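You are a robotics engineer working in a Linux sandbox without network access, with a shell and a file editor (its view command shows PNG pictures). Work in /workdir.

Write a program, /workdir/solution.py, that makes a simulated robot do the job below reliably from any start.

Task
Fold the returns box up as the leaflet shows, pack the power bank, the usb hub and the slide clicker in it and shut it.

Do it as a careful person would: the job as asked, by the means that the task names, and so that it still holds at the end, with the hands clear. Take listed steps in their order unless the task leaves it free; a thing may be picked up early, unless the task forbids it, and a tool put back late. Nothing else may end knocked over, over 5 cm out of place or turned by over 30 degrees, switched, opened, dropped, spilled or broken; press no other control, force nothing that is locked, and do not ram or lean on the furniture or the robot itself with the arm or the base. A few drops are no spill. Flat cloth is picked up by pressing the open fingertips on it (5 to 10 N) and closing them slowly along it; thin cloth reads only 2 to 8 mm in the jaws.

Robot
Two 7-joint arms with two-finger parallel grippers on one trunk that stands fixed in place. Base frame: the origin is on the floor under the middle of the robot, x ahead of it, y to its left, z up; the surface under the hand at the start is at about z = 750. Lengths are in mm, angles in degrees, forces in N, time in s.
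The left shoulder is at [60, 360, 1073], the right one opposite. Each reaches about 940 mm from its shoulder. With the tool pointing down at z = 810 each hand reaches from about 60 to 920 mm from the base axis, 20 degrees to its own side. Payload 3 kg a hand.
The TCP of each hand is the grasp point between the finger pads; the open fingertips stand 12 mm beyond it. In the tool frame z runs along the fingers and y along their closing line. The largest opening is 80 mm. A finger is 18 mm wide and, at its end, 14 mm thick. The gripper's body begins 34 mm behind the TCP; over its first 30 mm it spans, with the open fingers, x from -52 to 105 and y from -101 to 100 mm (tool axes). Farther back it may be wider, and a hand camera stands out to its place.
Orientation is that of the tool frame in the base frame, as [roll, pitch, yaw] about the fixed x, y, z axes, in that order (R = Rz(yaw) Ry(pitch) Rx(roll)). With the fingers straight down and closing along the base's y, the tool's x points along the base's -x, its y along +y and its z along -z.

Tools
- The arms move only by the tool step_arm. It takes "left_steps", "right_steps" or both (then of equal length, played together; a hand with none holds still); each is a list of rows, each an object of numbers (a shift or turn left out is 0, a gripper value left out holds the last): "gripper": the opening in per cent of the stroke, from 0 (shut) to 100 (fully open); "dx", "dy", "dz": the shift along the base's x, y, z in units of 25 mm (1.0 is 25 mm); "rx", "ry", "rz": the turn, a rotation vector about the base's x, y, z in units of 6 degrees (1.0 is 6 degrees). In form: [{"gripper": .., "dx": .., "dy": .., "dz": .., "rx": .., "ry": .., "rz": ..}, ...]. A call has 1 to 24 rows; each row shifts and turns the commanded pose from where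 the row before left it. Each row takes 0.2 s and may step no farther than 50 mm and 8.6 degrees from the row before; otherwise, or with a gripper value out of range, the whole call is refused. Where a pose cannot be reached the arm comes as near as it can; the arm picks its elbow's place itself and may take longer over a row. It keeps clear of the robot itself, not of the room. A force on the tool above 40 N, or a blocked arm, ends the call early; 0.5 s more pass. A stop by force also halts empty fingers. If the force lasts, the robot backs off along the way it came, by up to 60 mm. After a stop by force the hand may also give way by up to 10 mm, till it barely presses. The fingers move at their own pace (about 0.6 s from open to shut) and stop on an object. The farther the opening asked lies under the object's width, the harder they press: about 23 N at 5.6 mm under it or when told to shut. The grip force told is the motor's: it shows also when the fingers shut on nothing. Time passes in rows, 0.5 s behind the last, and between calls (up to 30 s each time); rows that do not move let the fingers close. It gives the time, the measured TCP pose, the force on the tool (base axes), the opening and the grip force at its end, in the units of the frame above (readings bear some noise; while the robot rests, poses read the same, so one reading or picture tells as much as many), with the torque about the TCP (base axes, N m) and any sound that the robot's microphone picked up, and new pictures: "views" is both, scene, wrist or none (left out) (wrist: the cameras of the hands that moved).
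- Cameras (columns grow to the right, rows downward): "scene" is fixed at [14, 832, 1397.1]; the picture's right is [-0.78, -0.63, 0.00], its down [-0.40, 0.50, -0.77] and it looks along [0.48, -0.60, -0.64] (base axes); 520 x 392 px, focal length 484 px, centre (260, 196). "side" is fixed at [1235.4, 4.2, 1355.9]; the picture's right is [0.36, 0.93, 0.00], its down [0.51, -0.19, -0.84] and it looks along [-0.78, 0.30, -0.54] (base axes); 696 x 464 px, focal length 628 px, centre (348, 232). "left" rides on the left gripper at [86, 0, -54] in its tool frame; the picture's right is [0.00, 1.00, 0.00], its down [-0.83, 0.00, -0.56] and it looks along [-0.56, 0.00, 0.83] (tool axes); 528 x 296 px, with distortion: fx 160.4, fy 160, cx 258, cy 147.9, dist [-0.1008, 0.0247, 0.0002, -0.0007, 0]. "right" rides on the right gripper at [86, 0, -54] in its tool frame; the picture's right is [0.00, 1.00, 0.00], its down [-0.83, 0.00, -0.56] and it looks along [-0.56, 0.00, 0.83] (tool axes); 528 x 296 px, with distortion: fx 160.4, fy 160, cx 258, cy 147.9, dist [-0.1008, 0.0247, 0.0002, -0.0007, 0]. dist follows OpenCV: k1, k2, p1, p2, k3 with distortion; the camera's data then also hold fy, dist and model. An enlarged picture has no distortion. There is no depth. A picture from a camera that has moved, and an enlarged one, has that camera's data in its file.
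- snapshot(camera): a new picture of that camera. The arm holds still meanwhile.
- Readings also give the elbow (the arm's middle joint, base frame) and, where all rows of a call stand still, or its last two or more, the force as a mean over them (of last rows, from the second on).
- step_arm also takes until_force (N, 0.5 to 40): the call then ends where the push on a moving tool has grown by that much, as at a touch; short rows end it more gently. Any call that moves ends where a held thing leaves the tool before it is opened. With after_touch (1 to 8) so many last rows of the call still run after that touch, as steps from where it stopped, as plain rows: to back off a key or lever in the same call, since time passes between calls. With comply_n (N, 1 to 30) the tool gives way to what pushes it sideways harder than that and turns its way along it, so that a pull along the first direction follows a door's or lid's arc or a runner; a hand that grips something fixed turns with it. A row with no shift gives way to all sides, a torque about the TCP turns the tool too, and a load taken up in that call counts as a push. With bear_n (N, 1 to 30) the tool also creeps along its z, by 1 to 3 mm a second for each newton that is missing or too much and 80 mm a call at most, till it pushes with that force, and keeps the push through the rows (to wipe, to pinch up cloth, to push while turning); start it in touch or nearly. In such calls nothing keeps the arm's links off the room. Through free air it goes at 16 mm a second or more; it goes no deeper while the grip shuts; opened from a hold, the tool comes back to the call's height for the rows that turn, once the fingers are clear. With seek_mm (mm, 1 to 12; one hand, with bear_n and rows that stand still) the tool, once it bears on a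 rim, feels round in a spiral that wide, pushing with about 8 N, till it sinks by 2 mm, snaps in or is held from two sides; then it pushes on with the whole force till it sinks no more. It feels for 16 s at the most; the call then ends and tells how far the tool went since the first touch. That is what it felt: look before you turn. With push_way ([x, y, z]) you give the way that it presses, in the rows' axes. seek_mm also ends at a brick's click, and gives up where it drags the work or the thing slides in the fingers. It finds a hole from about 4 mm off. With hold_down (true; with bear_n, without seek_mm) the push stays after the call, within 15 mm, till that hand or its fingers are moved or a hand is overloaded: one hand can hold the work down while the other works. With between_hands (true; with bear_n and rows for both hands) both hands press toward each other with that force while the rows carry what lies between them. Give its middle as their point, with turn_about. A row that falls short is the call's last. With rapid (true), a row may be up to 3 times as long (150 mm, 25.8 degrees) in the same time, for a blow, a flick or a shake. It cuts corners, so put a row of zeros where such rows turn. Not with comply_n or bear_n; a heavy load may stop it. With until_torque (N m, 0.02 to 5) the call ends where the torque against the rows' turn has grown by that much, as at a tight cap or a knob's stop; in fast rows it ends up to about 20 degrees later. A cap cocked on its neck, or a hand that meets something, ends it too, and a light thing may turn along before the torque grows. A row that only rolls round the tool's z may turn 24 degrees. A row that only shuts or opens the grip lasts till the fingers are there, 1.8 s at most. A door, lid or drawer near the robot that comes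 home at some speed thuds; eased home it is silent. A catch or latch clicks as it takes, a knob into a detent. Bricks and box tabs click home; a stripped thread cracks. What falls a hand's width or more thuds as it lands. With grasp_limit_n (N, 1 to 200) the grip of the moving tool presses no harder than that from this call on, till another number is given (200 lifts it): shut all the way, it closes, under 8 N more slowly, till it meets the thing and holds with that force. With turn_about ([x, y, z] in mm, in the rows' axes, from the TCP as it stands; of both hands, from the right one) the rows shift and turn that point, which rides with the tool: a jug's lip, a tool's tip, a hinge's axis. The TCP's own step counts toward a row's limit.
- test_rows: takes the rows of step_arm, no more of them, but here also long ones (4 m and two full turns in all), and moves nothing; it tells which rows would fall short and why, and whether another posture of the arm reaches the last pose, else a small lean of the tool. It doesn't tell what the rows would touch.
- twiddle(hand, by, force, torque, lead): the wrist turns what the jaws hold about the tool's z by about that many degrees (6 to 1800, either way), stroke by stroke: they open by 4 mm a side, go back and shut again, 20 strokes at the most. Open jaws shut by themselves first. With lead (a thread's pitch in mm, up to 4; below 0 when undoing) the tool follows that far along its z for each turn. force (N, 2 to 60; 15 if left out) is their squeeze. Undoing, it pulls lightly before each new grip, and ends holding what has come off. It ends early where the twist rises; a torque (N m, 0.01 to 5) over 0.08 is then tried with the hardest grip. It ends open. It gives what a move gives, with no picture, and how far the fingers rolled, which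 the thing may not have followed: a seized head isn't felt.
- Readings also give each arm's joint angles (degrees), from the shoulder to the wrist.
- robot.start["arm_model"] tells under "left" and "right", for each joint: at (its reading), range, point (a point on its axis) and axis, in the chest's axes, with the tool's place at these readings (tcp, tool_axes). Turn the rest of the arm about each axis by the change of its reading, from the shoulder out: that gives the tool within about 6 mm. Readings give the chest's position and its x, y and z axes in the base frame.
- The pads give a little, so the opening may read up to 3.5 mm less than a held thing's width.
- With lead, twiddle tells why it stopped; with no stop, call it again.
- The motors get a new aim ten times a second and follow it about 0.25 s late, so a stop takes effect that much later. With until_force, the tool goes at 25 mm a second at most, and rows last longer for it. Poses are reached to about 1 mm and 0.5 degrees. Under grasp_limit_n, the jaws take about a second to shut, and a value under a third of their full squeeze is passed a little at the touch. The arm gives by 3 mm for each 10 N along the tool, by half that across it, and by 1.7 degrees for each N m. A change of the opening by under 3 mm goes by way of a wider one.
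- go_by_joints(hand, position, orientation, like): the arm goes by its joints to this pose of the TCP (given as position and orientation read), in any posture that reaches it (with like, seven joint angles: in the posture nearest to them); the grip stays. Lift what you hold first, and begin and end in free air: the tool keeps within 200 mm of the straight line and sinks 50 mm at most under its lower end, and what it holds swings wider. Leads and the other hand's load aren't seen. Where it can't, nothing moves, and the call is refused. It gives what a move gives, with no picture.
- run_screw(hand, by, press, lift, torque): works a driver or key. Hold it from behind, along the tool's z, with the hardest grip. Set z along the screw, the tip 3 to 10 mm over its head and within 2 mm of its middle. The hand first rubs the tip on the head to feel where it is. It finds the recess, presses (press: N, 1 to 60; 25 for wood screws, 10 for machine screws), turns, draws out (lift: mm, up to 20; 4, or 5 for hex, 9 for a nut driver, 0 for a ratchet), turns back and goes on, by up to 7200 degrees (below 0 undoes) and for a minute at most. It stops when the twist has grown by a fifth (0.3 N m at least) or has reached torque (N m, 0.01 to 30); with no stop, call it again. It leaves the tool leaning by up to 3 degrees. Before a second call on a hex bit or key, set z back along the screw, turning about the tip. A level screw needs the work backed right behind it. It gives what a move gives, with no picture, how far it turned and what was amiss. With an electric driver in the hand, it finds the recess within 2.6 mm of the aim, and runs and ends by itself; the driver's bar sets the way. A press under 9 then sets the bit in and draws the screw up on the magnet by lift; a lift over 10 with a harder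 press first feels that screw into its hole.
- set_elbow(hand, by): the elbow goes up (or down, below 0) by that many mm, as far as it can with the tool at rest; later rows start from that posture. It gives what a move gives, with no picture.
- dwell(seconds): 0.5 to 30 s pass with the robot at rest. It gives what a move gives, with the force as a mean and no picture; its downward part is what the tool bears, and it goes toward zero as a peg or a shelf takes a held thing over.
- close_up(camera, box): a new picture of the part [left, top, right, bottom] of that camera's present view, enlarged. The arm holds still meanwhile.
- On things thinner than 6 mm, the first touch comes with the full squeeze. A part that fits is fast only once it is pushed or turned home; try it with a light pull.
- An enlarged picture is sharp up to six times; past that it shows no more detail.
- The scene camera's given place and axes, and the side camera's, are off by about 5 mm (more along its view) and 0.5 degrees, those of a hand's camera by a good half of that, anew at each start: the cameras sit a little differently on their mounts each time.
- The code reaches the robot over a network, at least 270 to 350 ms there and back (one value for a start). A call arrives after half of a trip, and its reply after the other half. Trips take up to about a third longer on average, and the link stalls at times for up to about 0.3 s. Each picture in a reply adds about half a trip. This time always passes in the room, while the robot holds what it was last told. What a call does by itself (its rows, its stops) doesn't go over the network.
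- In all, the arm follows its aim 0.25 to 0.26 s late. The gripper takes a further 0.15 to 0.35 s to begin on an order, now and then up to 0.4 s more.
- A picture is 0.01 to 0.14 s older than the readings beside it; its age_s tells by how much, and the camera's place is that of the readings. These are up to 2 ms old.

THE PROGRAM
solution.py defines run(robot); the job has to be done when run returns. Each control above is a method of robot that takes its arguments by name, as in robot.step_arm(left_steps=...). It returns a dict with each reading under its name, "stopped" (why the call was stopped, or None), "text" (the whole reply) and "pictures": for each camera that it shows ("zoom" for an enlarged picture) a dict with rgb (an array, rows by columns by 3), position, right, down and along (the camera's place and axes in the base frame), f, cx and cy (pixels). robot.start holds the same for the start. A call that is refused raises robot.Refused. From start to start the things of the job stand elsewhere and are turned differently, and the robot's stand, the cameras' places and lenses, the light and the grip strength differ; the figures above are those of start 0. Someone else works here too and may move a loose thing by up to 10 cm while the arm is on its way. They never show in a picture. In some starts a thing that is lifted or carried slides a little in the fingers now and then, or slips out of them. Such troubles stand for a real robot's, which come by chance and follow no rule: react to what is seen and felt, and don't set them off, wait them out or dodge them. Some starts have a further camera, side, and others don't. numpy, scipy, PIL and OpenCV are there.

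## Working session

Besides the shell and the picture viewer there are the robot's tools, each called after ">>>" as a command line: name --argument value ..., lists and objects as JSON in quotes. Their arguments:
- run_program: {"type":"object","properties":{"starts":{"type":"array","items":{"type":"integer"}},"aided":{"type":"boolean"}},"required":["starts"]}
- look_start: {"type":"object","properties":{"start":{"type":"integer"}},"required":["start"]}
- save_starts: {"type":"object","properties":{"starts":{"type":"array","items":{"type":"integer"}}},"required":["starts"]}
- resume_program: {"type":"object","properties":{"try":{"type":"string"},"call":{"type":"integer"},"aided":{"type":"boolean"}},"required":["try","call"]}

Start 0 reads:
clock: 0.0
left_position: [400.3, 417.4, 1018.9]
left_orientation: [180.0, 0.0, 180.0]
left_wrist_force: [1.5, -0.5, 0.9]
left_wrist_torque: [0.01, 0.02, 0.0]
left_opening: 79.9
left_grasp_force: 0.0
left_joint angles: [-11.3, -33.0, 1.7, 158.7, 1.1, 54.3, -10.5]
left_elbow: [-41.0, 337.9, 1384.0]
right_position: [685.8, -14.5, 989.0]
right_orientation: [180.0, 0.0, 180.0]
right_wrist_force: [-0.7, 0.1, 0.0]
right_wrist_torque: [-0.01, -0.02, 0.01]
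right_opening: 80.1
right_grasp_force: 0.0
right_joint angles: [26.7, 34.1, 2.9, 81.7, -1.8, 64.3, 29.9]
right_elbow: [278.4, -247.0, 1290.4]
chest position: [-0.1, 0.2, 1073.0]
chest axes: [[1.0, -0.0002, 0.0], [0.0002, 1.0, 0.0], [0.0, 0.0, 1.0]]
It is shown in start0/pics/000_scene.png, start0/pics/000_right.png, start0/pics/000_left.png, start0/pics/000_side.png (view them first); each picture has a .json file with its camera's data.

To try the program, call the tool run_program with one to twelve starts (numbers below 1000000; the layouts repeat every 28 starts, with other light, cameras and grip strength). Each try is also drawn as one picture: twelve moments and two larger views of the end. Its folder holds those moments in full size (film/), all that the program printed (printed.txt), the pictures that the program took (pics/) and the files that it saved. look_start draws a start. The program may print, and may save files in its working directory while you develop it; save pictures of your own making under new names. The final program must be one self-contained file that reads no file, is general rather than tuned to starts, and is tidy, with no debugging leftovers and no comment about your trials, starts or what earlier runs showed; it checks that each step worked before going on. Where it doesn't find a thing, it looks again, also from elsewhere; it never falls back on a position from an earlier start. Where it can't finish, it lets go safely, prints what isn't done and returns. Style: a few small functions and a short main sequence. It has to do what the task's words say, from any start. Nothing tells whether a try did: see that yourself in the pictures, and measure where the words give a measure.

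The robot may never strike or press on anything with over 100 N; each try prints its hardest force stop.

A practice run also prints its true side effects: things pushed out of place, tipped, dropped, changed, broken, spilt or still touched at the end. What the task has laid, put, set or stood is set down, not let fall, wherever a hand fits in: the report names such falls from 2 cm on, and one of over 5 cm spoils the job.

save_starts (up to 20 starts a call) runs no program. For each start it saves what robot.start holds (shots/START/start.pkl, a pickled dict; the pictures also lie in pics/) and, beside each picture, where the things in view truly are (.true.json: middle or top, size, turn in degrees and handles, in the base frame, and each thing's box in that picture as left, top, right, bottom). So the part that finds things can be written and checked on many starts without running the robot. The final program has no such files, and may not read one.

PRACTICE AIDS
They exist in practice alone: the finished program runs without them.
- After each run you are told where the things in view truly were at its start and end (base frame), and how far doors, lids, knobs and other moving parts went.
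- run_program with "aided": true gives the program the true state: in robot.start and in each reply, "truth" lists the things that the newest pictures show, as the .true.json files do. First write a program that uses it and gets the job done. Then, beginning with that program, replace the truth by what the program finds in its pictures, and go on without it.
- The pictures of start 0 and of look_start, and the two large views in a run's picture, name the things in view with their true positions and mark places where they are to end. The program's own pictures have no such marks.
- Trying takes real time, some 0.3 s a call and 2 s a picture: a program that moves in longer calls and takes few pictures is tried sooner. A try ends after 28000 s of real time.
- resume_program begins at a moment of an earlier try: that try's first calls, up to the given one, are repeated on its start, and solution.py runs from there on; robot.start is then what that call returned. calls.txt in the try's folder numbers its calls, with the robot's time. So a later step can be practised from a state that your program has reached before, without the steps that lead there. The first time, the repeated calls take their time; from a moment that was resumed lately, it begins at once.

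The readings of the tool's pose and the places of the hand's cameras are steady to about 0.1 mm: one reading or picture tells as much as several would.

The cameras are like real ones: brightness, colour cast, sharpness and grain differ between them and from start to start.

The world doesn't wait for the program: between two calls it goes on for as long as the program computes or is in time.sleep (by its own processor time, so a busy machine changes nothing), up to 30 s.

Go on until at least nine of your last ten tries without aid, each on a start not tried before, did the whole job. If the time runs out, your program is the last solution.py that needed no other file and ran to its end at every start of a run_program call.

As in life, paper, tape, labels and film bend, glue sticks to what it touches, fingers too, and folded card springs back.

```bash
cd /workdir && ls -laR . | head -50 && cat start0/pics/*.json
```

```text
.:
total 16
drwxr-xr-x  4 agent agent 4096 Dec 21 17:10 .
drwxr-xr-x 22 root  root  4096 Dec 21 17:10 ..
drwxr-xr-x  2 agent agent 4096 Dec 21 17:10 pics
drwxr-xr-x  3 agent agent 4096 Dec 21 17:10 start0

./pics:
total 8
drwxr-xr-x 2 agent agent 4096 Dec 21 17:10 .
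drwxr-xr-x 4 agent agent 4096 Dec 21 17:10 ..

./start0:
total 12
drwxr-xr-x 3 agent agent 4096 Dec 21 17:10 .
drwxr-xr-x 4 agent agent 4096 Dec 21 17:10 ..
drwxr-xr-x 2 agent agent 4096 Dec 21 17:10 pics

./start0/pics:
total 1120
drwxr-xr-x 2 agent agent   4096 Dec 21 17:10 .
drwxr-xr-x 3 agent agent   4096 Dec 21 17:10 ..
-rw-r--r-- 1 agent agent    274 Jan  1  1970 000_left.json
-rw-r--r-- 1 agent agent 208700 Jan  1  1970 000_left.png
-rw-r--r-- 1 agent agent    270 Jan  1  1970 000_right.json
-rw-r--r-- 1 agent agent 192771 Jan  1  1970 000_right.png
-rw-r--r-- 1 agent agent    196 Jan  1  1970 000_scene.json
-rw-r--r-- 1 agent agent 318226 Jan  1  1970 000_scene.png
-rw-r--r-- 1 agent agent    193 Jan  1  1970 000_side.json
-rw-r--r-- 1 agent agent 393266 Jan  1  1970 000_side.png
{"position": [314.3, 416.2, 1073.1], "right": [-0.0002, 1.0, -0.0003], "down": [0.8267, 0.0002, 0.5627], "along": [0.5627, -0.0002, -0.8267], "f": 160.4, "cx": 258.0, "cy": 147.9, "fy": 160.0, "dist": [-0.1008, 0.0247, 0.0002, -0.0007, 0], "model": "radial", "age_s": 0.044}{"position": [598.8, -15.4, 1042.9], "right": [0.0002, 1.0, -0.0004], "down": [0.8266, 0.0, 0.5628], "along": [0.5628, -0.0004, -0.8266], "f": 160.4, "cx": 258.0, "cy": 147.9, "fy": 160.0, "dist": [-0.1008, 0.0247, 0.0002, -0.0007, 0], "model": "radial", "age_s": 0.028}{"position": [14.0, 832.0, 1397.1], "right": [-0.7786, -0.6276, 0.0], "down": [-0.4001, 0.4964, -0.7704], "along": [0.4835, -0.5998, -0.6376], "f": 484.2, "cx": 260.0, "cy": 196.0, "age_s": 0.105}{"position": [1235.4, 4.2, 1355.9], "right": [0.3581, 0.9337, 0.0], "down": [0.5061, -0.1941, -0.8404], "along": [-0.7846, 0.3009, -0.542], "f": 627.6, "cx": 348.0, "cy": 232.0, "age_s": 0.065}
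```

View /workdir/start0/pics/000_scene.png

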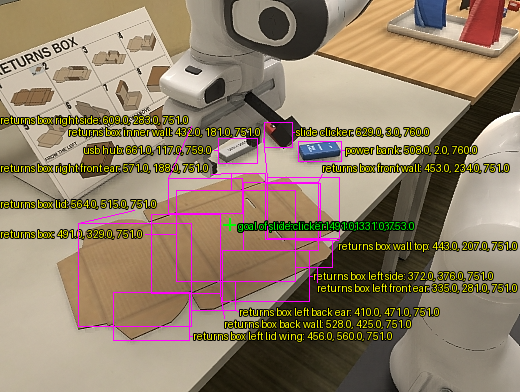

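View /workdir/start0/pics/000_side.png

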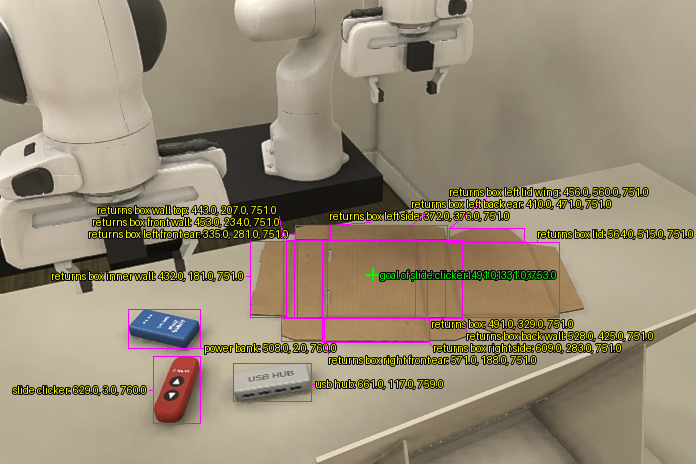

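View /workdir/start0/pics/000_right.png

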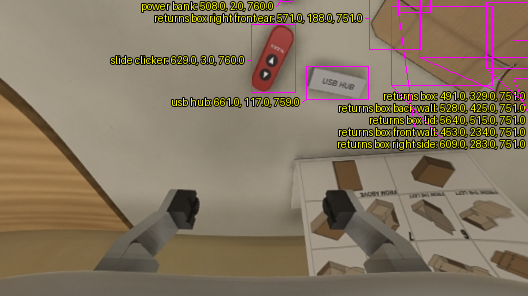

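View /workdir/start0/pics/000_left.png

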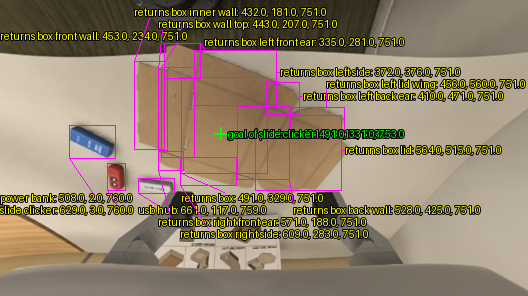

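>>> save_starts --starts '[0,1,2,3,4,5,6,7,8,9,10,11,12,13]'

```text
shots/0: start.pkl, pics/000_scene.true.json, pics/000_right.true.json, pics/000_left.true.json, pics/000_side.true.json
shots/1: start.pkl, pics/000_scene.true.json, pics/000_right.true.json, pics/000_left.true.json, pics/000_side.true.json
shots/2: start.pkl, pics/000_scene.true.json, pics/000_right.true.json, pics/000_left.true.json, pics/000_side.true.json
shots/3: start.pkl, pics/000_scene.true.json, pics/000_right.true.json, pics/000_left.true.json, pics/000_side.true.json
shots/4: start.pkl, pics/000_scene.true.json, pics/000_right.true.json, pics/000_left.true.json, pics/000_side.true.json
shots/5: start.pkl, pics/000_scene.true.json, pics/000_right.true.json, pics/000_left.true.json, pics/000_side.true.json
shots/6: start.pkl, pics/000_scene.true.json, pics/000_right.true.json, pics/000_left.true.json, pics/000_side.true.json
shots/7: start.pkl, pics/000_scene.true.json, pics/000_right.true.json, pics/000_left.true.json, pics/000_side.true.json
shots/8: start.pkl, pics/000_scene.true.json, pics/000_right.true.json, pics/000_left.true.json, pics/000_side.true.json
shots/9: start.pkl, pics/000_scene.true.json, pics/000_right.true.json, pics/000_left.true.json, pics/000_side.true.json
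shots/10: start.pkl, pics/000_scene.true.json, pics/000_right.true.json, pics/000_left.true.json, pics/000_side.true.json
shots/11: start.pkl, pics/000_scene.true.json, pics/000_right.true.json, pics/000_left.true.json, pics/000_side.true.json
shots/12: start.pkl, pics/000_scene.true.json, pics/000_right.true.json, pics/000_left.true.json, pics/000_side.true.json
shots/13: start.pkl, pics/000_scene.true.json, pics/000_right.true.json, pics/000_left.true.json, pics/000_side.true.json
```

```bash
cd /workdir && nproc && free -g && python3 -c "
import sys; print(sys.version)
import numpy, scipy, cv2, PIL; print(numpy.__version__, scipy.__version__, cv2.__version__, PIL.__version__)"; pip list 2>/dev/null
```

```text
2
               total        used        free      shared  buff/cache   available
Mem:               3           0           3           0           0           3
Swap:              0           0           0
3.13.15 (main, Aug  5 2026, 12:25:43) [GCC 15.3.0]
2.3.5 1.16.1 4.12.0 12.3.0
```

>>> save_starts --starts '[14,15,16,17,18,19,20,21,22,23,24,25,26,27]'

```text
shots/14: start.pkl, pics/000_scene.true.json, pics/000_right.true.json, pics/000_left.true.json, pics/000_side.true.json
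shots/15: start.pkl, pics/000_scene.true.json, pics/000_right.true.json, pics/000_left.true.json, pics/000_side.true.json
shots/16: start.pkl, pics/000_scene.true.json, pics/000_right.true.json, pics/000_left.true.json, pics/000_side.true.json
shots/17: start.pkl, pics/000_scene.true.json, pics/000_right.true.json, pics/000_left.true.json, pics/000_side.true.json
shots/18: start.pkl, pics/000_scene.true.json, pics/000_right.true.json, pics/000_left.true.json, pics/000_side.true.json
shots/19: start.pkl, pics/000_scene.true.json, pics/000_right.true.json, pics/000_left.true.json, pics/000_side.true.json
shots/20: start.pkl, pics/000_scene.true.json, pics/000_right.true.json, pics/000_left.true.json, pics/000_side.true.json
shots/21: start.pkl, pics/000_scene.true.json, pics/000_right.true.json, pics/000_left.true.json, pics/000_side.true.json
shots/22: start.pkl, pics/000_scene.true.json, pics/000_right.true.json, pics/000_left.true.json, pics/000_side.true.json
shots/23: start.pkl, pics/000_scene.true.json, pics/000_right.true.json, pics/000_left.true.json, pics/000_side.true.json
shots/24: start.pkl, pics/000_scene.true.json, pics/000_right.true.json, pics/000_left.true.json, pics/000_side.true.json
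shots/25: start.pkl, pics/000_scene.true.json, pics/000_right.true.json, pics/000_left.true.json, pics/000_side.true.json
shots/26: start.pkl, pics/000_scene.true.json, pics/000_right.true.json, pics/000_left.true.json, pics/000_side.true.json
shots/27: start.pkl, pics/000_scene.true.json, pics/000_right.true.json, pics/000_left.true.json, pics/000_side.true.json
```

```bash
cd /workdir && ls shots/0 shots/0/pics && cat shots/0/pics/000_side.true.json && python3 -c "
import pickle
s=pickle.load(open('shots/0/start.pkl','rb'))
for k,v in s.items():
    if k=='pictures':
        for c,p in v.items(): print(c,{kk:(vv if kk!='rgb' else vv.shape) for kk,vv in p.items()})
    else: print(k,':',v)
"
```

```text
shots/0:
pics
start.pkl

shots/0/pics:
000_left.json
000_left.png
000_left.true.json
000_right.json
000_right.png
000_right.true.json
000_scene.json
000_scene.png
000_scene.true.json
000_side.json
000_side.png
000_side.true.json
{"time_s": 0.0, "things": [{"name": "returns box", "centre": [491.0, 329.0, 751.0], "size": [203.0, 153.0, 3.0], "yaw": -21.0, "tilt": 0, "foot_top_z": [750.0, 753.0], "box": [322, 240, 427, 318]}, {"name": "power bank", "centre": [508.0, 2.0, 760.0], "size": [44.0, 92.0, 20.0], "yaw": -39.0, "tilt": 0, "foot_top_z": [750.0, 770.0], "box": [128, 309, 200, 348]}, {"name": "returns box inside", "top": [491.0, 331.0, 753.0], "size": [176.0, 116.0], "yaw": -21.0}, {"name": "usb hub", "centre": [661.0, 117.0, 759.0], "size": [96.0, 34.0, 19.0], "yaw": 81.0, "tilt": 0, "foot_top_z": [750.0, 769.0], "box": [233, 363, 311, 401]}, {"name": "slide clicker", "centre": [629.0, 3.0, 760.0], "size": [36.0, 100.0, 20.0], "yaw": -115.0, "tilt": 0, "foot_top_z": [750.0, 770.0], "box": [153, 356, 200, 423]}, {"name": "returns box left side", "centre": [372.0, 376.0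, 751.0], "moves": "turns", "axis": [0.37, 0.93, 0.0], "pivot": [396.0, 367.0, 751.0], "now": 0.0, "shut_open": [90.0, 0.0], "box": [329, 225, 413, 240]}, {"name": "returns box left back ear", "centre": [410.0, 471.0, 751.0], "handles": [[427.0, 487.0, 751.0]], "moves": "turns", "axis": [0.93, -0.37, 0.0], "pivot": [399.0, 444.0, 751.0], "now": 0.0, "shut_open": [90.0, 0.0], "box": [411, 225, 447, 241]}, {"name": "returns box back wall", "centre": [528.0, 425.0, 751.0], "moves": "turns", "axis": [0.93, -0.37, 0.0], "pivot": [519.0, 401.0, 751.0], "now": -0.0, "shut_open": [90.0, 0.0], "box": [415, 240, 462, 318]}, {"name": "returns box left front ear", "centre": [335.0, 281.0, 751.0], "handles": [[336.0, 256.0, 751.0]], "moves": "turns", "axis": [-0.93, 0.37, 0.0], "pivot": [345.0, 308.0, 751.0], "now": -0.0, "shut_open": [90.0, 0.0], "box": [295, 225, 330, 240]}, {"name": "returns box left lid wing", "centre": [456.0, 560.0, 751.0], "handles": [[446.0, 577.0, 751.0]], "moves": "turns", "axis": [0.37, 0.93, 0.0], "pivot": [473.0, 550.0, 751.0], "now": 0.0, "shut_open": [90.0, 0.0], "box": [449, 228, 524, 242]}, {"name": "returns box lid", "centre": [564.0, 515.0, 751.0], "moves": "turns", "axis": [0.93, -0.37, 0.0], "pivot": [537.0, 448.0, 751.0], "now": 0.0, "shut_open": [90.0, 0.0], "box": [445, 242, 559, 317]}, {"name": "returns box front wall", "centre": [453.0, 234.0, 751.0], "moves": "turns", "axis": [-0.93, 0.37, 0.0], "pivot": [463.0, 258.0, 751.0], "now": -0.0, "shut_open": [90.0, 0.0], "box": [286, 240, 327, 318]}, {"name": "returns box right front ear", "centre": [571.0, 188.0, 751.0], "handles": [[559.0, 168.0, 751.0]], "moves": "turns", "axis": [-0.93, 0.37, 0.0], "pivot": [583.0, 215.0, 751.0], "now": -0.0, "shut_open": [90.0, 0.0], "box": [281, 318, 324, 341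]}, {"name": "returns box wall top", "centre": [443.0, 207.0, 751.0], "moves": "turns", "axis": [-0.93, 0.37, 0.0], "pivot": [444.0, 211.0, 751.0], "now": -0.0, "shut_open": [90.0, 0.0], "box": [283, 241, 297, 317]}, {"name": "returns box inner wall", "centre": [432.0, 181.0, 751.0], "handles": [[426.0, 165.0, 751.0]], "moves": "turns", "axis": [-0.93, 0.37, 0.0], "pivot": [441.0, 204.0, 751.0], "now": -0.0, "shut_open": [90.0, 0.0], "box": [250, 241, 294, 317]}, {"name": "returns box right side", "centre": [609.0, 283.0, 751.0], "moves": "turns", "axis": [-0.37, -0.93, 0.0], "pivot": [585.0, 292.0, 751.0], "now": 0.0, "shut_open": [90.0, 0.0], "box": [322, 317, 429, 342]}]}stopped : None
text : clock: 0.0
left_position: [400.3, 417.4, 1018.9]
left_orientation: [180.0, 0.0, 180.0]
left_wrist_force: [1.5, -0.5, 0.9]
left_wrist_torque: [0.01, 0.02, 0.0]
left_opening: 79.9
left_grasp_force: 0.0
left_joint angles: [-11.3, -33.0, 1.7, 158.7, 1.1, 54.3, -10.5]
left_elbow: [-41.0, 337.9, 1384.0]
right_position: [685.8, -14.5, 989.0]
right_orientation: [180.0, 0.0, 180.0]
right_wrist_force: [-0.7, 0.1, 0.0]
right_wrist_torque: [-0.01, -0.02, 0.01]
right_opening: 80.1
right_grasp_force: 0.0
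right_joint angles: [26.7, 34.1, 2.9, 81.7, -1.8, 64.3, 29.9]
right_elbow: [278.4, -247.0, 1290.4]
chest position: [-0.1, 0.2, 1073.0]
chest axes: [[1.0, -0.0002, 0.0], [0.0002, 1.0, 0.0], [0.0, 0.0, 1.0]]
clock : 0.0
left_position : [400.3, 417.4, 1018.9]
left_orientation : [180.0, 0.0, 180.0]
left_wrist_force : [1.5, -0.5, 0.9]
left_wrist_torque : [0.01, 0.02, 0.0]
left_opening : 79.9
left_grasp_force : 0.0
left_joint angles : [-11.3, -33.0, 1.7, 158.7, 1.1, 54.3, -10.5]
left_elbow : [-41.0, 337.9, 1384.0]
right_position : [685.8, -14.5, 989.0]
right_orientation : [180.0, 0.0, 180.0]
right_wrist_force : [-0.7, 0.1, 0.0]
right_wrist_torque : [-0.01, -0.02, 0.01]
right_opening : 80.1
right_grasp_force : 0.0
right_joint angles : [26.7, 34.1, 2.9, 81.7, -1.8, 64.3, 29.9]
right_elbow : [278.4, -247.0, 1290.4]
chest position : [-0.1, 0.2, 1073.0]
chest axes : [[1.0, -0.0002, 0.0], [0.0002, 1.0, 0.0], [0.0, 0.0, 1.0]]
scene {'position': array([  14. ,  832. , 1397.1]), 'right': array([-0.7786, -0.6276,  0.    ]), 'down': array([-0.4001,  0.4964, -0.7704]), 'along': array([ 0.4835, -0.5998, -0.6376]), 'f': 484.2, 'cx': 260.0, 'cy': 196.0, 'age_s': 0.105, 'rgb': (392, 520, 3)}
right {'position': array([ 598.8,  -15.4, 1042.9]), 'right': array([ 2.e-04,  1.e+00, -4.e-04]), 'down': array([0.8266, 0.    , 0.5628]), 'along': array([ 5.628e-01, -4.000e-04, -8.266e-01]), 'f': 160.4, 'cx': 258.0, 'cy': 147.9, 'fy': 160.0, 'dist': array([-0.1008,  0.0247,  0.0002, -0.0007,  0.    ]), 'model': 'radial', 'age_s': 0.028, 'rgb': (296, 528, 3)}
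left {'position': array([ 314.3,  416.2, 1073.1]), 'right': array([-2.e-04,  1.e+00, -3.e-04]), 'down': array([8.267e-01, 2.000e-04, 5.627e-01]), 'along': array([ 5.627e-01, -2.000e-04, -8.267e-01]), 'f': 160.4, 'cx': 258.0, 'cy': 147.9, 'fy': 160.0, 'dist': array([-0.1008,  0.0247,  0.0002, -0.0007,  0.    ]), 'model': 'radial', 'age_s': 0.044, 'rgb': (296, 528, 3)}
side {'position': array([1235.4,    4.2, 1355.9]), 'right': array([0.3581, 0.9337, 0.    ]), 'down': array([ 0.5061, -0.1941, -0.8404]), 'along': array([-0.7846,  0.3009, -0.542 ]), 'f': 627.6, 'cx': 348.0, 'cy': 232.0, 'age_s': 0.065, 'rgb': (464, 696, 3)}
arm_model : {'left': {'at': [-11.27, -32.99, 1.69, 158.67, 1.13, 54.31, -10.52], 'range': [[-164.0, 164.0], [-99.0, 99.0], [-164.0, 164.0], [6.0, 174.0], [-164.0, 164.0], [-33.0, 179.0], [-209.0, 119.0]], 'point': [[60.0, 360.0, 0.0], [60.0, 360.0, 0.0], [-108.7, 326.4, 265.1], [-40.4, 337.5, 310.0], [313.9, 401.6, 153.0], [313.9, 401.6, 153.0], [400.4, 417.6, 46.0]], 'axis': [[0.0, 0.0, -1.0], [-0.1954, 0.9807, 0.0], [0.5339, 0.1064, -0.8388], [-0.1711, 0.9851, 0.0161], [-0.7986, -0.1482, 0.5833], [-0.1825, 0.9832, 0.0], [-0.0001, 0.0, 1.0]], 'slides': [False, False, False, False, False, False, False], 'tcp': [400.4, 417.6, -54.0], 'tool_axes': [[-1.0, 0.0001, -0.0001], [0.0001, 1.0, 0.0], [0.0001, 0.0, -1.0]]}, 'right': {'at': [26.68, 34.07, 2.89, 81.73, -1.8, 64.25, 29.87], 'range': [[-164.0, 164.0], [-99.0, 99.0], [-164.0, 164.0], [6.0, 174.0], [-164.0, 164.0], [-33.0, 179.0], [-209.0, 119.0]], 'point': [[60.0, -360.0, 0.0], [60.0, -360.0, 0.0], [218.2, -280.5, 261.8], [277.3, -246.1, 215.6], [609.6, -58.4, 123.1], [609.6, -58.4, 123.1], [685.9, -14.5, 16.0]], 'axis': [[0.0, 0.0, 1.0], [-0.449, 0.8935, 0.0], [0.5005, 0.2515, 0.8284], [-0.4858, 0.8736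, 0.0282], [0.7811, 0.4484, -0.4344], [-0.4979, 0.8673, 0.0], [0.0, 0.0, -1.0]], 'slides': [False, False, False, False, False, False, False], 'tcp': [685.9, -14.6, -84.0], 'tool_axes': [[-1.0, 0.0002, 0.0], [0.0002, 1.0, 0.0], [0.0, 0.0, -1.0]]}}
```

```bash
cd /workdir && cat > summ.py <<'E'
import pickle,json,glob,os
for s in range(28):
    st=pickle.load(open(f'shots/{s}/start.pkl','rb'))
    th={}
    for f in glob.glob(f'shots/{s}/pics/*.true.json'):
        for t in json.load(open(f))['things']: th[t['name']]=t
    print('==',s,list(st['pictures']), 'L',st['left_position'],st['left_orientation'],'R',st['right_position'],st['right_orientation'], 'chest',st['chest position'],'scene',st['pictures']['scene']['position'])
    for n,t in th.items():
        if 'moves' not in t: print('   ',n,t.get('centre',t.get('top')),t['size'],t['yaw'],t.get('foot_top_z'))
    t=th.get('returns box back wall')
    print('    back axis',t['axis'],t['pivot'], [n[12:] for n in th if 'moves' in th[n]].__len__())
E
python3 summ.py
```

```text
== 0 ['scene', 'right', 'left', 'side'] L [400.3, 417.4, 1018.9] [180.0, 0.0, 180.0] R [685.8, -14.5, 989.0] [180.0, 0.0, 180.0] chest [-0.1, 0.2, 1073.0] scene [  14.   832.  1397.1]
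    returns box [491.0, 329.0, 751.0] [203.0, 153.0, 3.0] -21.0 [750.0, 753.0]
    power bank [508.0, 2.0, 760.0] [44.0, 92.0, 20.0] -39.0 [750.0, 770.0]
    returns box inside [491.0, 331.0, 753.0] [176.0, 116.0] -21.0 None
    usb hub [661.0, 117.0, 759.0] [96.0, 34.0, 19.0] 81.0 [750.0, 769.0]
    slide clicker [629.0, 3.0, 760.0] [36.0, 100.0, 20.0] -115.0 [750.0, 770.0]
    back axis [0.93, -0.37, 0.0] [519.0, 401.0, 751.0] 11
== 1 ['scene', 'right', 'left', 'side'] L [506.5, 227.2, 1010.0] [180.0, 0.0, -180.0] R [653.9, -193.1, 1080.2] [-180.0, 0.0, 180.0] chest [-0.0, -0.0, 1073.2] scene [  17.5  674.7 1517.4]
    returns box [649.0, 244.0, 751.0] [203.0, 153.0, 3.0] -2.0 [750.0, 753.0]
    power bank [448.0, -81.0, 760.0] [44.0, 92.0, 20.0] 101.0 [750.0, 770.0]
    returns box inside [649.0, 245.0, 753.0] [176.0, 116.0] -2.0 None
    usb hub [582.0, -121.0, 759.0] [96.0, 34.0, 19.0] -77.0 [750.0, 769.0]
    slide clicker [714.0, -30.0, 760.0] [36.0, 100.0, 20.0] 15.0 [750.0, 770.0]
    back axis [1.0, -0.04, 0.0] [652.0, 320.0, 751.0] 11
== 2 ['scene', 'right', 'left', 'side'] L [453.3, 299.8, 992.4] [-180.0, 0.0, 180.0] R [642.9, -160.3, 1032.2] [180.0, 0.0, 180.0] chest [0.1, -0.2, 1073.0] scene [ 194.3 -598.5 1368.3]
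    returns box [494.0, 263.0, 751.0] [203.0, 153.0, 3.0] 41.0 [750.0, 753.0]
    power bank [470.0, 12.0, 760.0] [44.0, 92.0, 20.0] -127.0 [750.0, 770.0]
    returns box inside [492.0, 264.0, 753.0] [176.0, 116.0] 41.0 None
    usb hub [455.0, -183.0, 759.0] [96.0, 34.0, 19.0] 176.0 [750.0, 769.0]
    slide clicker [661.0, -34.0, 760.0] [36.0, 100.0, 20.0] 14.0 [750.0, 770.0]
    back axis [0.76, 0.65, 0.0] [444.0, 321.0, 751.0] 11
== 3 ['scene', 'right', 'left', 'side'] L [552.5, 218.4, 1064.3] [-180.0, 0.0, 180.0] R [542.3, -277.9, 986.7] [-180.0, 0.0, 180.0] chest [-0.1, 0.1, 1072.7] scene [ 303.9  799.8 1519.9]
    returns box [518.0, 137.0, 751.0] [203.0, 153.0, 3.0] -8.0 [750.0, 753.0]
    power bank [324.0, -186.0, 760.0] [44.0, 92.0, 20.0] -174.0 [750.0, 770.0]
    returns box inside [518.0, 139.0, 753.0] [176.0, 116.0] -8.0 None
    usb hub [484.0, -183.0, 759.0] [96.0, 34.0, 19.0] 43.0 [750.0, 769.0]
    slide clicker [394.0, -232.0, 760.0] [36.0, 100.0, 20.0] -12.0 [750.0, 770.0]
    leaflet [844.0, 226.0, 883.0] [420.0, 193.0, 265.0] -109.0 [750.0, 1015.0]
    back axis [0.99, -0.15, 0.0] [529.0, 213.0, 751.0] 10
== 4 ['scene', 'right', 'left', 'side'] L [525.4, 123.1, 1018.5] [-180.0, 0.0, 180.0] R [446.7, -275.2, 1041.9] [180.0, 0.0, 180.0] chest [0.0, -0.1, 1073.0] scene [ 607.9  718.6 1500.8]
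    returns box [618.0, 61.0, 751.0] [203.0, 153.0, 3.0] 24.0 [750.0, 753.0]
    power bank [510.0, -283.0, 760.0] [44.0, 92.0, 20.0] -46.0 [750.0, 770.0]
    returns box inside [617.0, 63.0, 753.0] [176.0, 116.0] 24.0 None
    usb hub [641.0, -220.0, 759.0] [96.0, 34.0, 19.0] -70.0 [750.0, 769.0]
    slide clicker [742.0, -223.0, 760.0] [36.0, 100.0, 20.0] -49.0 [750.0, 770.0]
    back axis [0.92, 0.4, 0.0] [587.0, 131.0, 751.0] 11
== 5 ['scene', 'right', 'left', 'side'] L [596.1, 247.5, 1050.0] [-180.0, 0.0, -180.0] R [544.7, -280.4, 1006.5] [-180.0, 0.0, 180.0] chest [0.0, -0.1, 1072.9] scene [ 175.   836.8 1366.6]
    returns box [496.0, 156.0, 751.0] [203.0, 153.0, 3.0] -24.0 [750.0, 753.0]
    power bank [696.0, -86.0, 760.0] [44.0, 92.0, 20.0] 152.0 [750.0, 770.0]
    returns box inside [497.0, 157.0, 753.0] [176.0, 116.0] -24.0 None
    usb hub [595.0, -101.0, 759.0] [96.0, 34.0, 19.0] 83.0 [750.0, 769.0]
    slide clicker [754.0, -217.0, 760.0] [36.0, 100.0, 20.0] -44.0 [750.0, 770.0]
    leaflet [849.0, 226.0, 883.0] [420.0, 193.0, 265.0] -106.0 [750.0, 1015.0]
    back axis [0.92, -0.4, 0.0] [527.0, 226.0, 751.0] 10
== 6 ['scene', 'right', 'left', 'side'] L [512.8, 262.9, 1010.3] [180.0, 0.0, -180.0] R [606.8, -343.3, 1003.5] [180.0, 0.0, 180.0] chest [0.1, 0.1, 1073.2] scene [ 677.8  804.2 1561.2]
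    returns box [576.0, 181.0, 751.0] [203.0, 153.0, 3.0] -21.0 [750.0, 753.0]
    power bank [845.0, -191.0, 760.0] [44.0, 92.0, 20.0] -126.0 [750.0, 770.0]
    returns box inside [576.0, 182.0, 753.0] [176.0, 116.0] -21.0 None
    usb hub [501.0, -98.0, 759.0] [96.0, 34.0, 19.0] -65.0 [750.0, 769.0]
    slide clicker [694.0, -152.0, 760.0] [36.0, 100.0, 20.0] -65.0 [750.0, 770.0]
    back axis [0.93, -0.36, 0.0] [603.0, 252.0, 751.0] 11
== 7 ['scene', 'right', 'left', 'side'] L [518.8, 428.0, 1030.1] [-180.0, 0.0, -180.0] R [416.8, -581.6, 1005.1] [180.0, 0.0, 180.0] chest [-0.1, -0.0, 1073.1] scene [ 132.8 -490.6 1752.2]
    returns box [705.0, 333.0, 751.0] [203.0, 153.0, 3.0] -4.0 [750.0, 753.0]
    power bank [700.0, 49.0, 760.0] [44.0, 92.0, 20.0] 137.0 [750.0, 770.0]
    returns box inside [705.0, 335.0, 753.0] [176.0, 116.0] -4.0 None
    usb hub [683.0, -108.0, 759.0] [96.0, 34.0, 19.0] 33.0 [750.0, 769.0]
    slide clicker [798.0, -98.0, 760.0] [36.0, 100.0, 20.0] 151.0 [750.0, 770.0]
    back axis [1.0, -0.08, 0.0] [711.0, 409.0, 751.0] 11
== 8 ['scene', 'right', 'left', 'side'] L [580.6, 343.4, 1020.5] [180.0, 0.0, -180.0] R [632.5, -202.5, 1050.9] [180.0, 0.0, -180.0] chest [0.0, -0.0, 1073.0] scene [1358.3   78.7 1567.3]
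    returns box [704.0, 194.0, 751.0] [203.0, 153.0, 3.0] -1.0 [750.0, 753.0]
    power bank [481.0, -118.0, 760.0] [44.0, 92.0, 20.0] 20.0 [750.0, 770.0]
    returns box inside [704.0, 196.0, 753.0] [176.0, 116.0] -1.0 None
    usb hub [605.0, -81.0, 759.0] [96.0, 34.0, 19.0] -60.0 [750.0, 769.0]
    slide clicker [799.0, -72.0, 760.0] [36.0, 100.0, 20.0] 72.0 [750.0, 770.0]
    back axis [1.0, -0.01, 0.0] [706.0, 271.0, 751.0] 11
== 9 ['scene', 'right', 'left', 'side'] L [525.7, 241.6, 1088.6] [180.0, 0.0, 180.0] R [528.7, -212.1, 1047.1] [180.0, 0.0, 180.0] chest [0.0, 0.0, 1073.2] scene [  51.7  768.3 1439.6]
    returns box [448.0, 176.0, 751.0] [203.0, 153.0, 3.0] 24.0 [750.0, 753.0]
    power bank [367.0, -133.0, 760.0] [44.0, 92.0, 20.0] 86.0 [750.0, 770.0]
    returns box inside [447.0, 177.0, 753.0] [176.0, 116.0] 24.0 None
    usb hub [468.0, -219.0, 759.0] [96.0, 34.0, 19.0] -77.0 [750.0, 769.0]
    slide clicker [584.0, -98.0, 760.0] [36.0, 100.0, 20.0] -168.0 [750.0, 770.0]
    back axis [0.91, 0.41, 0.0] [416.0, 245.0, 751.0] 11
== 10 ['scene', 'right', 'left', 'side'] L [609.9, 327.1, 1024.0] [-180.0, 0.0, 180.0] R [542.6, -186.3, 1045.0] [-180.0, 0.0, 180.0] chest [-0.0, 0.1, 1073.1] scene [ 103.4  807.3 1375.6]
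    returns box [512.0, 229.0, 751.0] [203.0, 153.0, 3.0] -41.0 [750.0, 753.0]
    power bank [400.0, -45.0, 760.0] [44.0, 92.0, 20.0] 42.0 [750.0, 770.0]
    returns box inside [513.0, 230.0, 753.0] [176.0, 116.0] -41.0 None
    usb hub [518.0, -87.0, 759.0] [96.0, 34.0, 19.0] -111.0 [750.0, 769.0]
    slide clicker [661.0, -34.0, 760.0] [36.0, 100.0, 20.0] 91.0 [750.0, 770.0]
    back axis [0.76, -0.65, 0.0] [562.0, 287.0, 751.0] 11
== 11 ['scene', 'right', 'left', 'side'] L [469.4, 242.6, 1037.2] [-180.0, 0.0, 180.0] R [667.0, -189.5, 1065.7] [180.0, 0.0, 180.0] chest [0.0, -0.1, 1072.9] scene [ 201.9  742.2 1572.2]
    returns box [575.0, 242.0, 751.0] [203.0, 153.0, 3.0] 15.0 [750.0, 753.0]
    power bank [444.0, -135.0, 760.0] [44.0, 92.0, 20.0] 85.0 [750.0, 770.0]
    returns box inside [575.0, 244.0, 753.0] [176.0, 116.0] 15.0 None
    usb hub [739.0, -1.0, 759.0] [96.0, 34.0, 19.0] -53.0 [750.0, 769.0]
    slide clicker [638.0, -137.0, 760.0] [36.0, 100.0, 20.0] 76.0 [750.0, 770.0]
    back axis [0.96, 0.26, 0.0] [555.0, 316.0, 751.0] 11
== 12 ['scene', 'right', 'left', 'side'] L [542.9, 147.9, 986.6] [-180.0, 0.0, -180.0] R [521.9, -253.2, 1034.2] [-180.0, 0.0, -180.0] chest [-0.1, -0.0, 1072.9] scene [ 589.7  772.  1476.8]
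    returns box [679.0, 92.0, 751.0] [203.0, 153.0, 3.0] -25.0 [750.0, 753.0]
    power bank [453.0, -178.0, 760.0] [44.0, 92.0, 20.0] 38.0 [750.0, 770.0]
    returns box inside [680.0, 93.0, 753.0] [176.0, 116.0] -25.0 None
    usb hub [559.0, -164.0, 759.0] [96.0, 34.0, 19.0] 69.0 [750.0, 769.0]
    slide clicker [711.0, -215.0, 760.0] [36.0, 100.0, 20.0] 144.0 [750.0, 770.0]
    back axis [0.91, -0.42, 0.0] [711.0, 161.0, 751.0] 11
== 13 ['scene', 'right', 'left', 'side'] L [512.1, 131.3, 999.4] [180.0, 0.0, -180.0] R [613.1, -334.8, 1019.8] [180.0, 0.0, 180.0] chest [-0.2, -0.1, 1072.9] scene [ 274.9  656.8 1518.2]
    returns box [676.0, 99.0, 751.0] [203.0, 153.0, 3.0] -15.0 [750.0, 753.0]
    power bank [585.0, -346.0, 760.0] [44.0, 92.0, 20.0] 158.0 [750.0, 770.0]
    returns box inside [676.0, 101.0, 753.0] [176.0, 116.0] -15.0 None
    usb hub [566.0, -217.0, 759.0] [96.0, 34.0, 19.0] -44.0 [750.0, 769.0]
    slide clicker [706.0, -378.0, 760.0] [36.0, 100.0, 20.0] 62.0 [750.0, 770.0]
    back axis [0.97, -0.25, 0.0] [695.0, 173.0, 751.0] 11
== 14 ['scene', 'right', 'left', 'side'] L [671.4, 180.7, 1034.2] [-180.0, 0.0, 180.0] R [595.5, -326.6, 1064.6] [-180.0, 0.0, -180.0] chest [-0.0, 0.1, 1072.9] scene [ 137.4  692.5 1424.2]
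    returns box [505.0, 108.0, 751.0] [203.0, 153.0, 3.0] 11.0 [750.0, 753.0]
    power bank [454.0, -147.0, 760.0] [44.0, 92.0, 20.0] -142.0 [750.0, 770.0]
    returns box inside [505.0, 110.0, 753.0] [176.0, 116.0] 11.0 None
    usb hub [564.0, -146.0, 759.0] [96.0, 34.0, 19.0] 77.0 [750.0, 769.0]
    slide clicker [574.0, -302.0, 760.0] [36.0, 100.0, 20.0] -94.0 [750.0, 770.0]
    leaflet [941.0, 175.0, 883.0] [420.0, 193.0, 265.0] -97.0 [750.0, 1015.0]
    back axis [0.98, 0.2, 0.0] [490.0, 183.0, 751.0] 10
== 15 ['scene', 'right', 'left', 'side'] L [587.7, 298.9, 1036.4] [-180.0, 0.0, 180.0] R [523.4, -167.0, 1042.4] [180.0, 0.0, -180.0] chest [-0.1, -0.2, 1073.0] scene [ -34.2  695.4 1398.4]
    returns box [534.0, 132.0, 751.0] [203.0, 153.0, 3.0] 2.0 [750.0, 753.0]
    power bank [392.0, -56.0, 760.0] [44.0, 92.0, 20.0] 47.0 [750.0, 770.0]
    returns box inside [533.0, 134.0, 753.0] [176.0, 116.0] 2.0 None
    usb hub [561.0, -175.0, 759.0] [96.0, 34.0, 19.0] -104.0 [750.0, 769.0]
    slide clicker [703.0, -123.0, 760.0] [36.0, 100.0, 20.0] -35.0 [750.0, 770.0]
    leaflet [814.0, 188.0, 883.0] [420.0, 193.0, 265.0] -95.0 [750.0, 1015.0]
    back axis [1.0, 0.04, 0.0] [531.0, 208.0, 751.0] 10
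== 16 ['scene', 'right', 'left', 'side'] L [520.0, 245.6, 1038.1] [-180.0, 0.0, -180.0] R [478.5, -248.5, 1057.0] [180.0, 0.0, 180.0] chest [-0.1, 0.2, 1072.9] scene [1132.1 -557.1 1804. ]
    returns box [601.0, 120.0, 751.0] [203.0, 153.0, 3.0] 29.0 [750.0, 753.0]
    power bank [511.0, -138.0, 760.0] [44.0, 92.0, 20.0] -105.0 [750.0, 770.0]
    returns box inside [600.0, 122.0, 753.0] [176.0, 116.0] 29.0 None
    usb hub [658.0, -147.0, 759.0] [96.0, 34.0, 19.0] -93.0 [750.0, 769.0]
    slide clicker [753.0, -114.0, 760.0] [36.0, 100.0, 20.0] -36.0 [750.0, 770.0]
    back axis [0.87, 0.49, 0.0] [563.0, 187.0, 751.0] 11
== 17 ['scene', 'right', 'left', 'side'] L [490.4, 271.9, 1013.8] [-180.0, 0.0, 180.0] R [633.0, -248.2, 987.4] [-180.0, 0.0, -180.0] chest [-0.0, 0.0, 1072.9] scene [1336.1  341.4 1505.9]
    returns box [621.0, 165.0, 751.0] [203.0, 153.0, 3.0] 25.0 [750.0, 753.0]
    power bank [887.0, -57.0, 760.0] [44.0, 92.0, 20.0] -21.0 [750.0, 770.0]
    returns box inside [620.0, 167.0, 753.0] [176.0, 116.0] 25.0 None
    usb hub [468.0, -227.0, 759.0] [96.0, 34.0, 19.0] -97.0 [750.0, 769.0]
    slide clicker [618.0, -130.0, 760.0] [36.0, 100.0, 20.0] -143.0 [750.0, 770.0]
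    back axis [0.91, 0.42, 0.0] [589.0, 235.0, 751.0] 11
== 18 ['scene', 'right', 'left', 'side'] L [615.1, 278.3, 995.9] [180.0, 0.0, -180.0] R [581.5, -311.1, 983.8] [180.0, 0.0, 180.0] chest [0.2, -0.0, 1072.9] scene [  -6.7  745.1 1416. ]
    returns box [527.0, 183.0, 751.0] [203.0, 153.0, 3.0] 20.0 [750.0, 753.0]
    power bank [440.0, -291.0, 760.0] [44.0, 92.0, 20.0] 142.0 [750.0, 770.0]
    returns box inside [526.0, 184.0, 753.0] [176.0, 116.0] 20.0 None
    usb hub [376.0, 1.0, 759.0] [96.0, 34.0, 19.0] -59.0 [750.0, 769.0]
    slide clicker [622.0, -92.0, 760.0] [36.0, 100.0, 20.0] 89.0 [750.0, 770.0]
    leaflet [833.0, 213.0, 883.0] [420.0, 193.0, 265.0] -81.0 [750.0, 1015.0]
    back axis [0.94, 0.34, 0.0] [501.0, 255.0, 751.0] 10
== 19 ['scene', 'right', 'left', 'side'] L [618.0, 266.9, 1054.4] [-180.0, 0.0, -180.0] R [599.8, -265.0, 1038.8] [-180.0, 0.0, -180.0] chest [-0.0, -0.1, 1073.1] scene [ 186.9  610.2 1559.9]
    returns box [464.0, 112.0, 751.0] [203.0, 153.0, 3.0] 10.0 [750.0, 753.0]
    power bank [456.0, -196.0, 760.0] [44.0, 92.0, 20.0] 117.0 [750.0, 770.0]
    returns box inside [463.0, 114.0, 753.0] [176.0, 116.0] 10.0 None
    usb hub [760.0, -119.0, 759.0] [96.0, 34.0, 19.0] 177.0 [750.0, 769.0]
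    slide clicker [549.0, -81.0, 760.0] [36.0, 100.0, 20.0] -79.0 [750.0, 770.0]
    leaflet [885.0, 238.0, 883.0] [420.0, 193.0, 265.0] -87.0 [750.0, 1015.0]
    back axis [0.98, 0.18, 0.0] [450.0, 188.0, 751.0] 10
== 20 ['scene', 'right', 'left', 'side'] L [572.1, 152.7, 1057.3] [180.0, 0.0, -180.0] R [467.7, -229.4, 1043.6] [180.0, 0.0, -180.0] chest [-0.0, -0.1, 1072.9] scene [ 565.   851.4 1376.1]
    returns box [553.0, 96.0, 751.0] [203.0, 153.0, 3.0] -22.0 [750.0, 753.0]
    power bank [474.0, -156.0, 760.0] [44.0, 92.0, 20.0] -2.0 [750.0, 770.0]
    returns box inside [553.0, 98.0, 753.0] [176.0, 116.0] -22.0 None
    usb hub [615.0, -150.0, 759.0] [96.0, 34.0, 19.0] 37.0 [750.0, 769.0]
    slide clicker [639.0, -270.0, 760.0] [36.0, 100.0, 20.0] 14.0 [750.0, 770.0]
    back axis [0.93, -0.38, 0.0] [582.0, 167.0, 751.0] 11
== 21 ['scene', 'right', 'left', 'side'] L [628.0, 254.1, 989.6] [-180.0, 0.0, 180.0] R [501.5, -198.1, 1015.7] [180.0, 0.0, -180.0] chest [-0.0, 0.1, 1072.8] scene [ 313.8 -947.4 1557.2]
    returns box [572.0, 77.0, 751.0] [203.0, 153.0, 3.0] -30.0 [750.0, 753.0]
    power bank [495.0, -182.0, 760.0] [44.0, 92.0, 20.0] -177.0 [750.0, 770.0]
    returns box inside [573.0, 78.0, 753.0] [176.0, 116.0] -30.0 None
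    usb hub [761.0, -2.0, 759.0] [96.0, 34.0, 19.0] 80.0 [750.0, 769.0]
    slide clicker [568.0, -214.0, 760.0] [36.0, 100.0, 20.0] 8.0 [750.0, 770.0]
    back axis [0.87, -0.49, 0.0] [609.0, 143.0, 751.0] 11
== 22 ['scene', 'right', 'left', 'side'] L [446.0, 334.9, 1014.7] [-180.0, 0.0, 180.0] R [405.7, -62.2, 1080.4] [-180.0, 0.0, 180.0] chest [0.1, -0.2, 1073.0] scene [ 331.9  890.1 1574.3]
    returns box [627.0, 332.0, 751.0] [203.0, 153.0, 3.0] -19.0 [750.0, 753.0]
    power bank [442.0, -60.0, 760.0] [44.0, 92.0, 20.0] -13.0 [750.0, 770.0]
    returns box inside [628.0, 334.0, 753.0] [176.0, 116.0] -19.0 None
    usb hub [718.0, 89.0, 759.0] [96.0, 34.0, 19.0] -146.0 [750.0, 769.0]
    slide clicker [592.0, -18.0, 760.0] [36.0, 100.0, 20.0] 25.0 [750.0, 770.0]
    back axis [0.95, -0.32, 0.0] [652.0, 405.0, 751.0] 11
== 23 ['scene', 'right', 'left', 'side'] L [567.3, 266.1, 1040.0] [-180.0, 0.0, -180.0] R [558.9, -262.6, 1007.5] [180.0, 0.0, -180.0] chest [-0.1, -0.1, 1072.8] scene [ 222.9  691.6 1510.7]
    returns box [585.0, 135.0, 751.0] [203.0, 153.0, 3.0] 11.0 [750.0, 753.0]
    power bank [499.0, -226.0, 760.0] [44.0, 92.0, 20.0] 96.0 [750.0, 770.0]
    returns box inside [585.0, 137.0, 753.0] [176.0, 116.0] 11.0 None
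    usb hub [627.0, -144.0, 759.0] [96.0, 34.0, 19.0] -26.0 [750.0, 769.0]
    slide clicker [814.0, -117.0, 760.0] [36.0, 100.0, 20.0] -57.0 [750.0, 770.0]
    back axis [0.98, 0.19, 0.0] [570.0, 210.0, 751.0] 11
== 24 ['scene', 'right', 'left', 'side'] L [569.6, 333.2, 1013.2] [180.0, 0.0, -180.0] R [573.8, -225.6, 1013.7] [180.0, 0.0, 180.0] chest [0.1, 0.1, 1073.1] scene [ 391.7 -928.2 1507.6]
    returns box [517.0, 209.0, 751.0] [203.0, 153.0, 3.0] -1.0 [750.0, 753.0]
    power bank [454.0, -59.0, 760.0] [44.0, 92.0, 20.0] -23.0 [750.0, 770.0]
    returns box inside [517.0, 211.0, 753.0] [176.0, 116.0] -1.0 None
    usb hub [738.0, -119.0, 759.0] [96.0, 34.0, 19.0] -50.0 [750.0, 769.0]
    slide clicker [552.0, -175.0, 760.0] [36.0, 100.0, 20.0] 75.0 [750.0, 770.0]
    back axis [1.0, -0.03, 0.0] [519.0, 286.0, 751.0] 11
== 25 ['scene', 'right', 'left', 'side'] L [577.1, 209.0, 1034.2] [-180.0, 0.0, -180.0] R [587.2, -237.9, 1041.6] [-180.0, 0.0, 180.0] chest [-0.0, 0.0, 1073.0] scene [  88.1 -204.  1546.3]
    returns box [696.0, 160.0, 751.0] [203.0, 153.0, 3.0] -4.0 [750.0, 753.0]
    power bank [496.0, -156.0, 760.0] [44.0, 92.0, 20.0] 93.0 [750.0, 770.0]
    returns box inside [696.0, 162.0, 753.0] [176.0, 116.0] -4.0 None
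    usb hub [600.0, -107.0, 759.0] [96.0, 34.0, 19.0] 64.0 [750.0, 769.0]
    slide clicker [767.0, -113.0, 760.0] [36.0, 100.0, 20.0] -3.0 [750.0, 770.0]
    back axis [1.0, -0.07, 0.0] [701.0, 237.0, 751.0] 11
== 26 ['scene', 'right', 'left', 'side'] L [641.7, 232.0, 1046.4] [-180.0, 0.0, -180.0] R [546.9, -184.7, 998.6] [-180.0, 0.0, 180.0] chest [0.1, 0.0, 1073.0] scene [1260.9  510.2 1501.1]
    returns box [570.0, 178.0, 751.0] [203.0, 153.0, 3.0] 9.0 [750.0, 753.0]
    power bank [748.0, -195.0, 760.0] [44.0, 92.0, 20.0] 5.0 [750.0, 770.0]
    returns box inside [569.0, 180.0, 753.0] [176.0, 116.0] 9.0 None
    usb hub [556.0, -276.0, 759.0] [96.0, 34.0, 19.0] 86.0 [750.0, 769.0]
    slide clicker [556.0, -96.0, 760.0] [36.0, 100.0, 20.0] 58.0 [750.0, 770.0]
    back axis [0.99, 0.15, 0.0] [558.0, 254.0, 751.0] 11
== 27 ['scene', 'right', 'left', 'side'] L [516.0, 302.5, 1006.2] [180.0, 0.0, 180.0] R [479.1, -227.5, 1011.0] [-180.0, 0.0, -180.0] chest [0.1, 0.2, 1073.0] scene [ -89.5  972.8 1562.5]
    returns box [568.0, 173.0, 751.0] [203.0, 153.0, 3.0] 18.0 [750.0, 753.0]
    power bank [525.0, -84.0, 760.0] [44.0, 92.0, 20.0] 13.0 [750.0, 770.0]
    returns box inside [567.0, 174.0, 753.0] [176.0, 116.0] 18.0 None
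    usb hub [836.0, -21.0, 759.0] [96.0, 34.0, 19.0] 110.0 [750.0, 769.0]
    slide clicker [683.0, -94.0, 760.0] [36.0, 100.0, 20.0] -177.0 [750.0, 770.0]
    back axis [0.95, 0.32, 0.0] [543.0, 245.0, 751.0] 11
```

```bash
cd /workdir && mkdir -p v && python3 -c "
from PIL import Image
import pickle
for k in range(2):
    W=Image.new('RGB',(520*4,392*4))
    for i in range(14):
        s=k*14+i
        st=pickle.load(open(f'shots/{s}/start.pkl','rb'))
        W.paste(Image.fromarray(st['pictures']['scene']['rgb']),((i%4)*520,(i//4)*392))
    W.save(f'v/scenes{k}.png')
"
```

```text
(no output)
```

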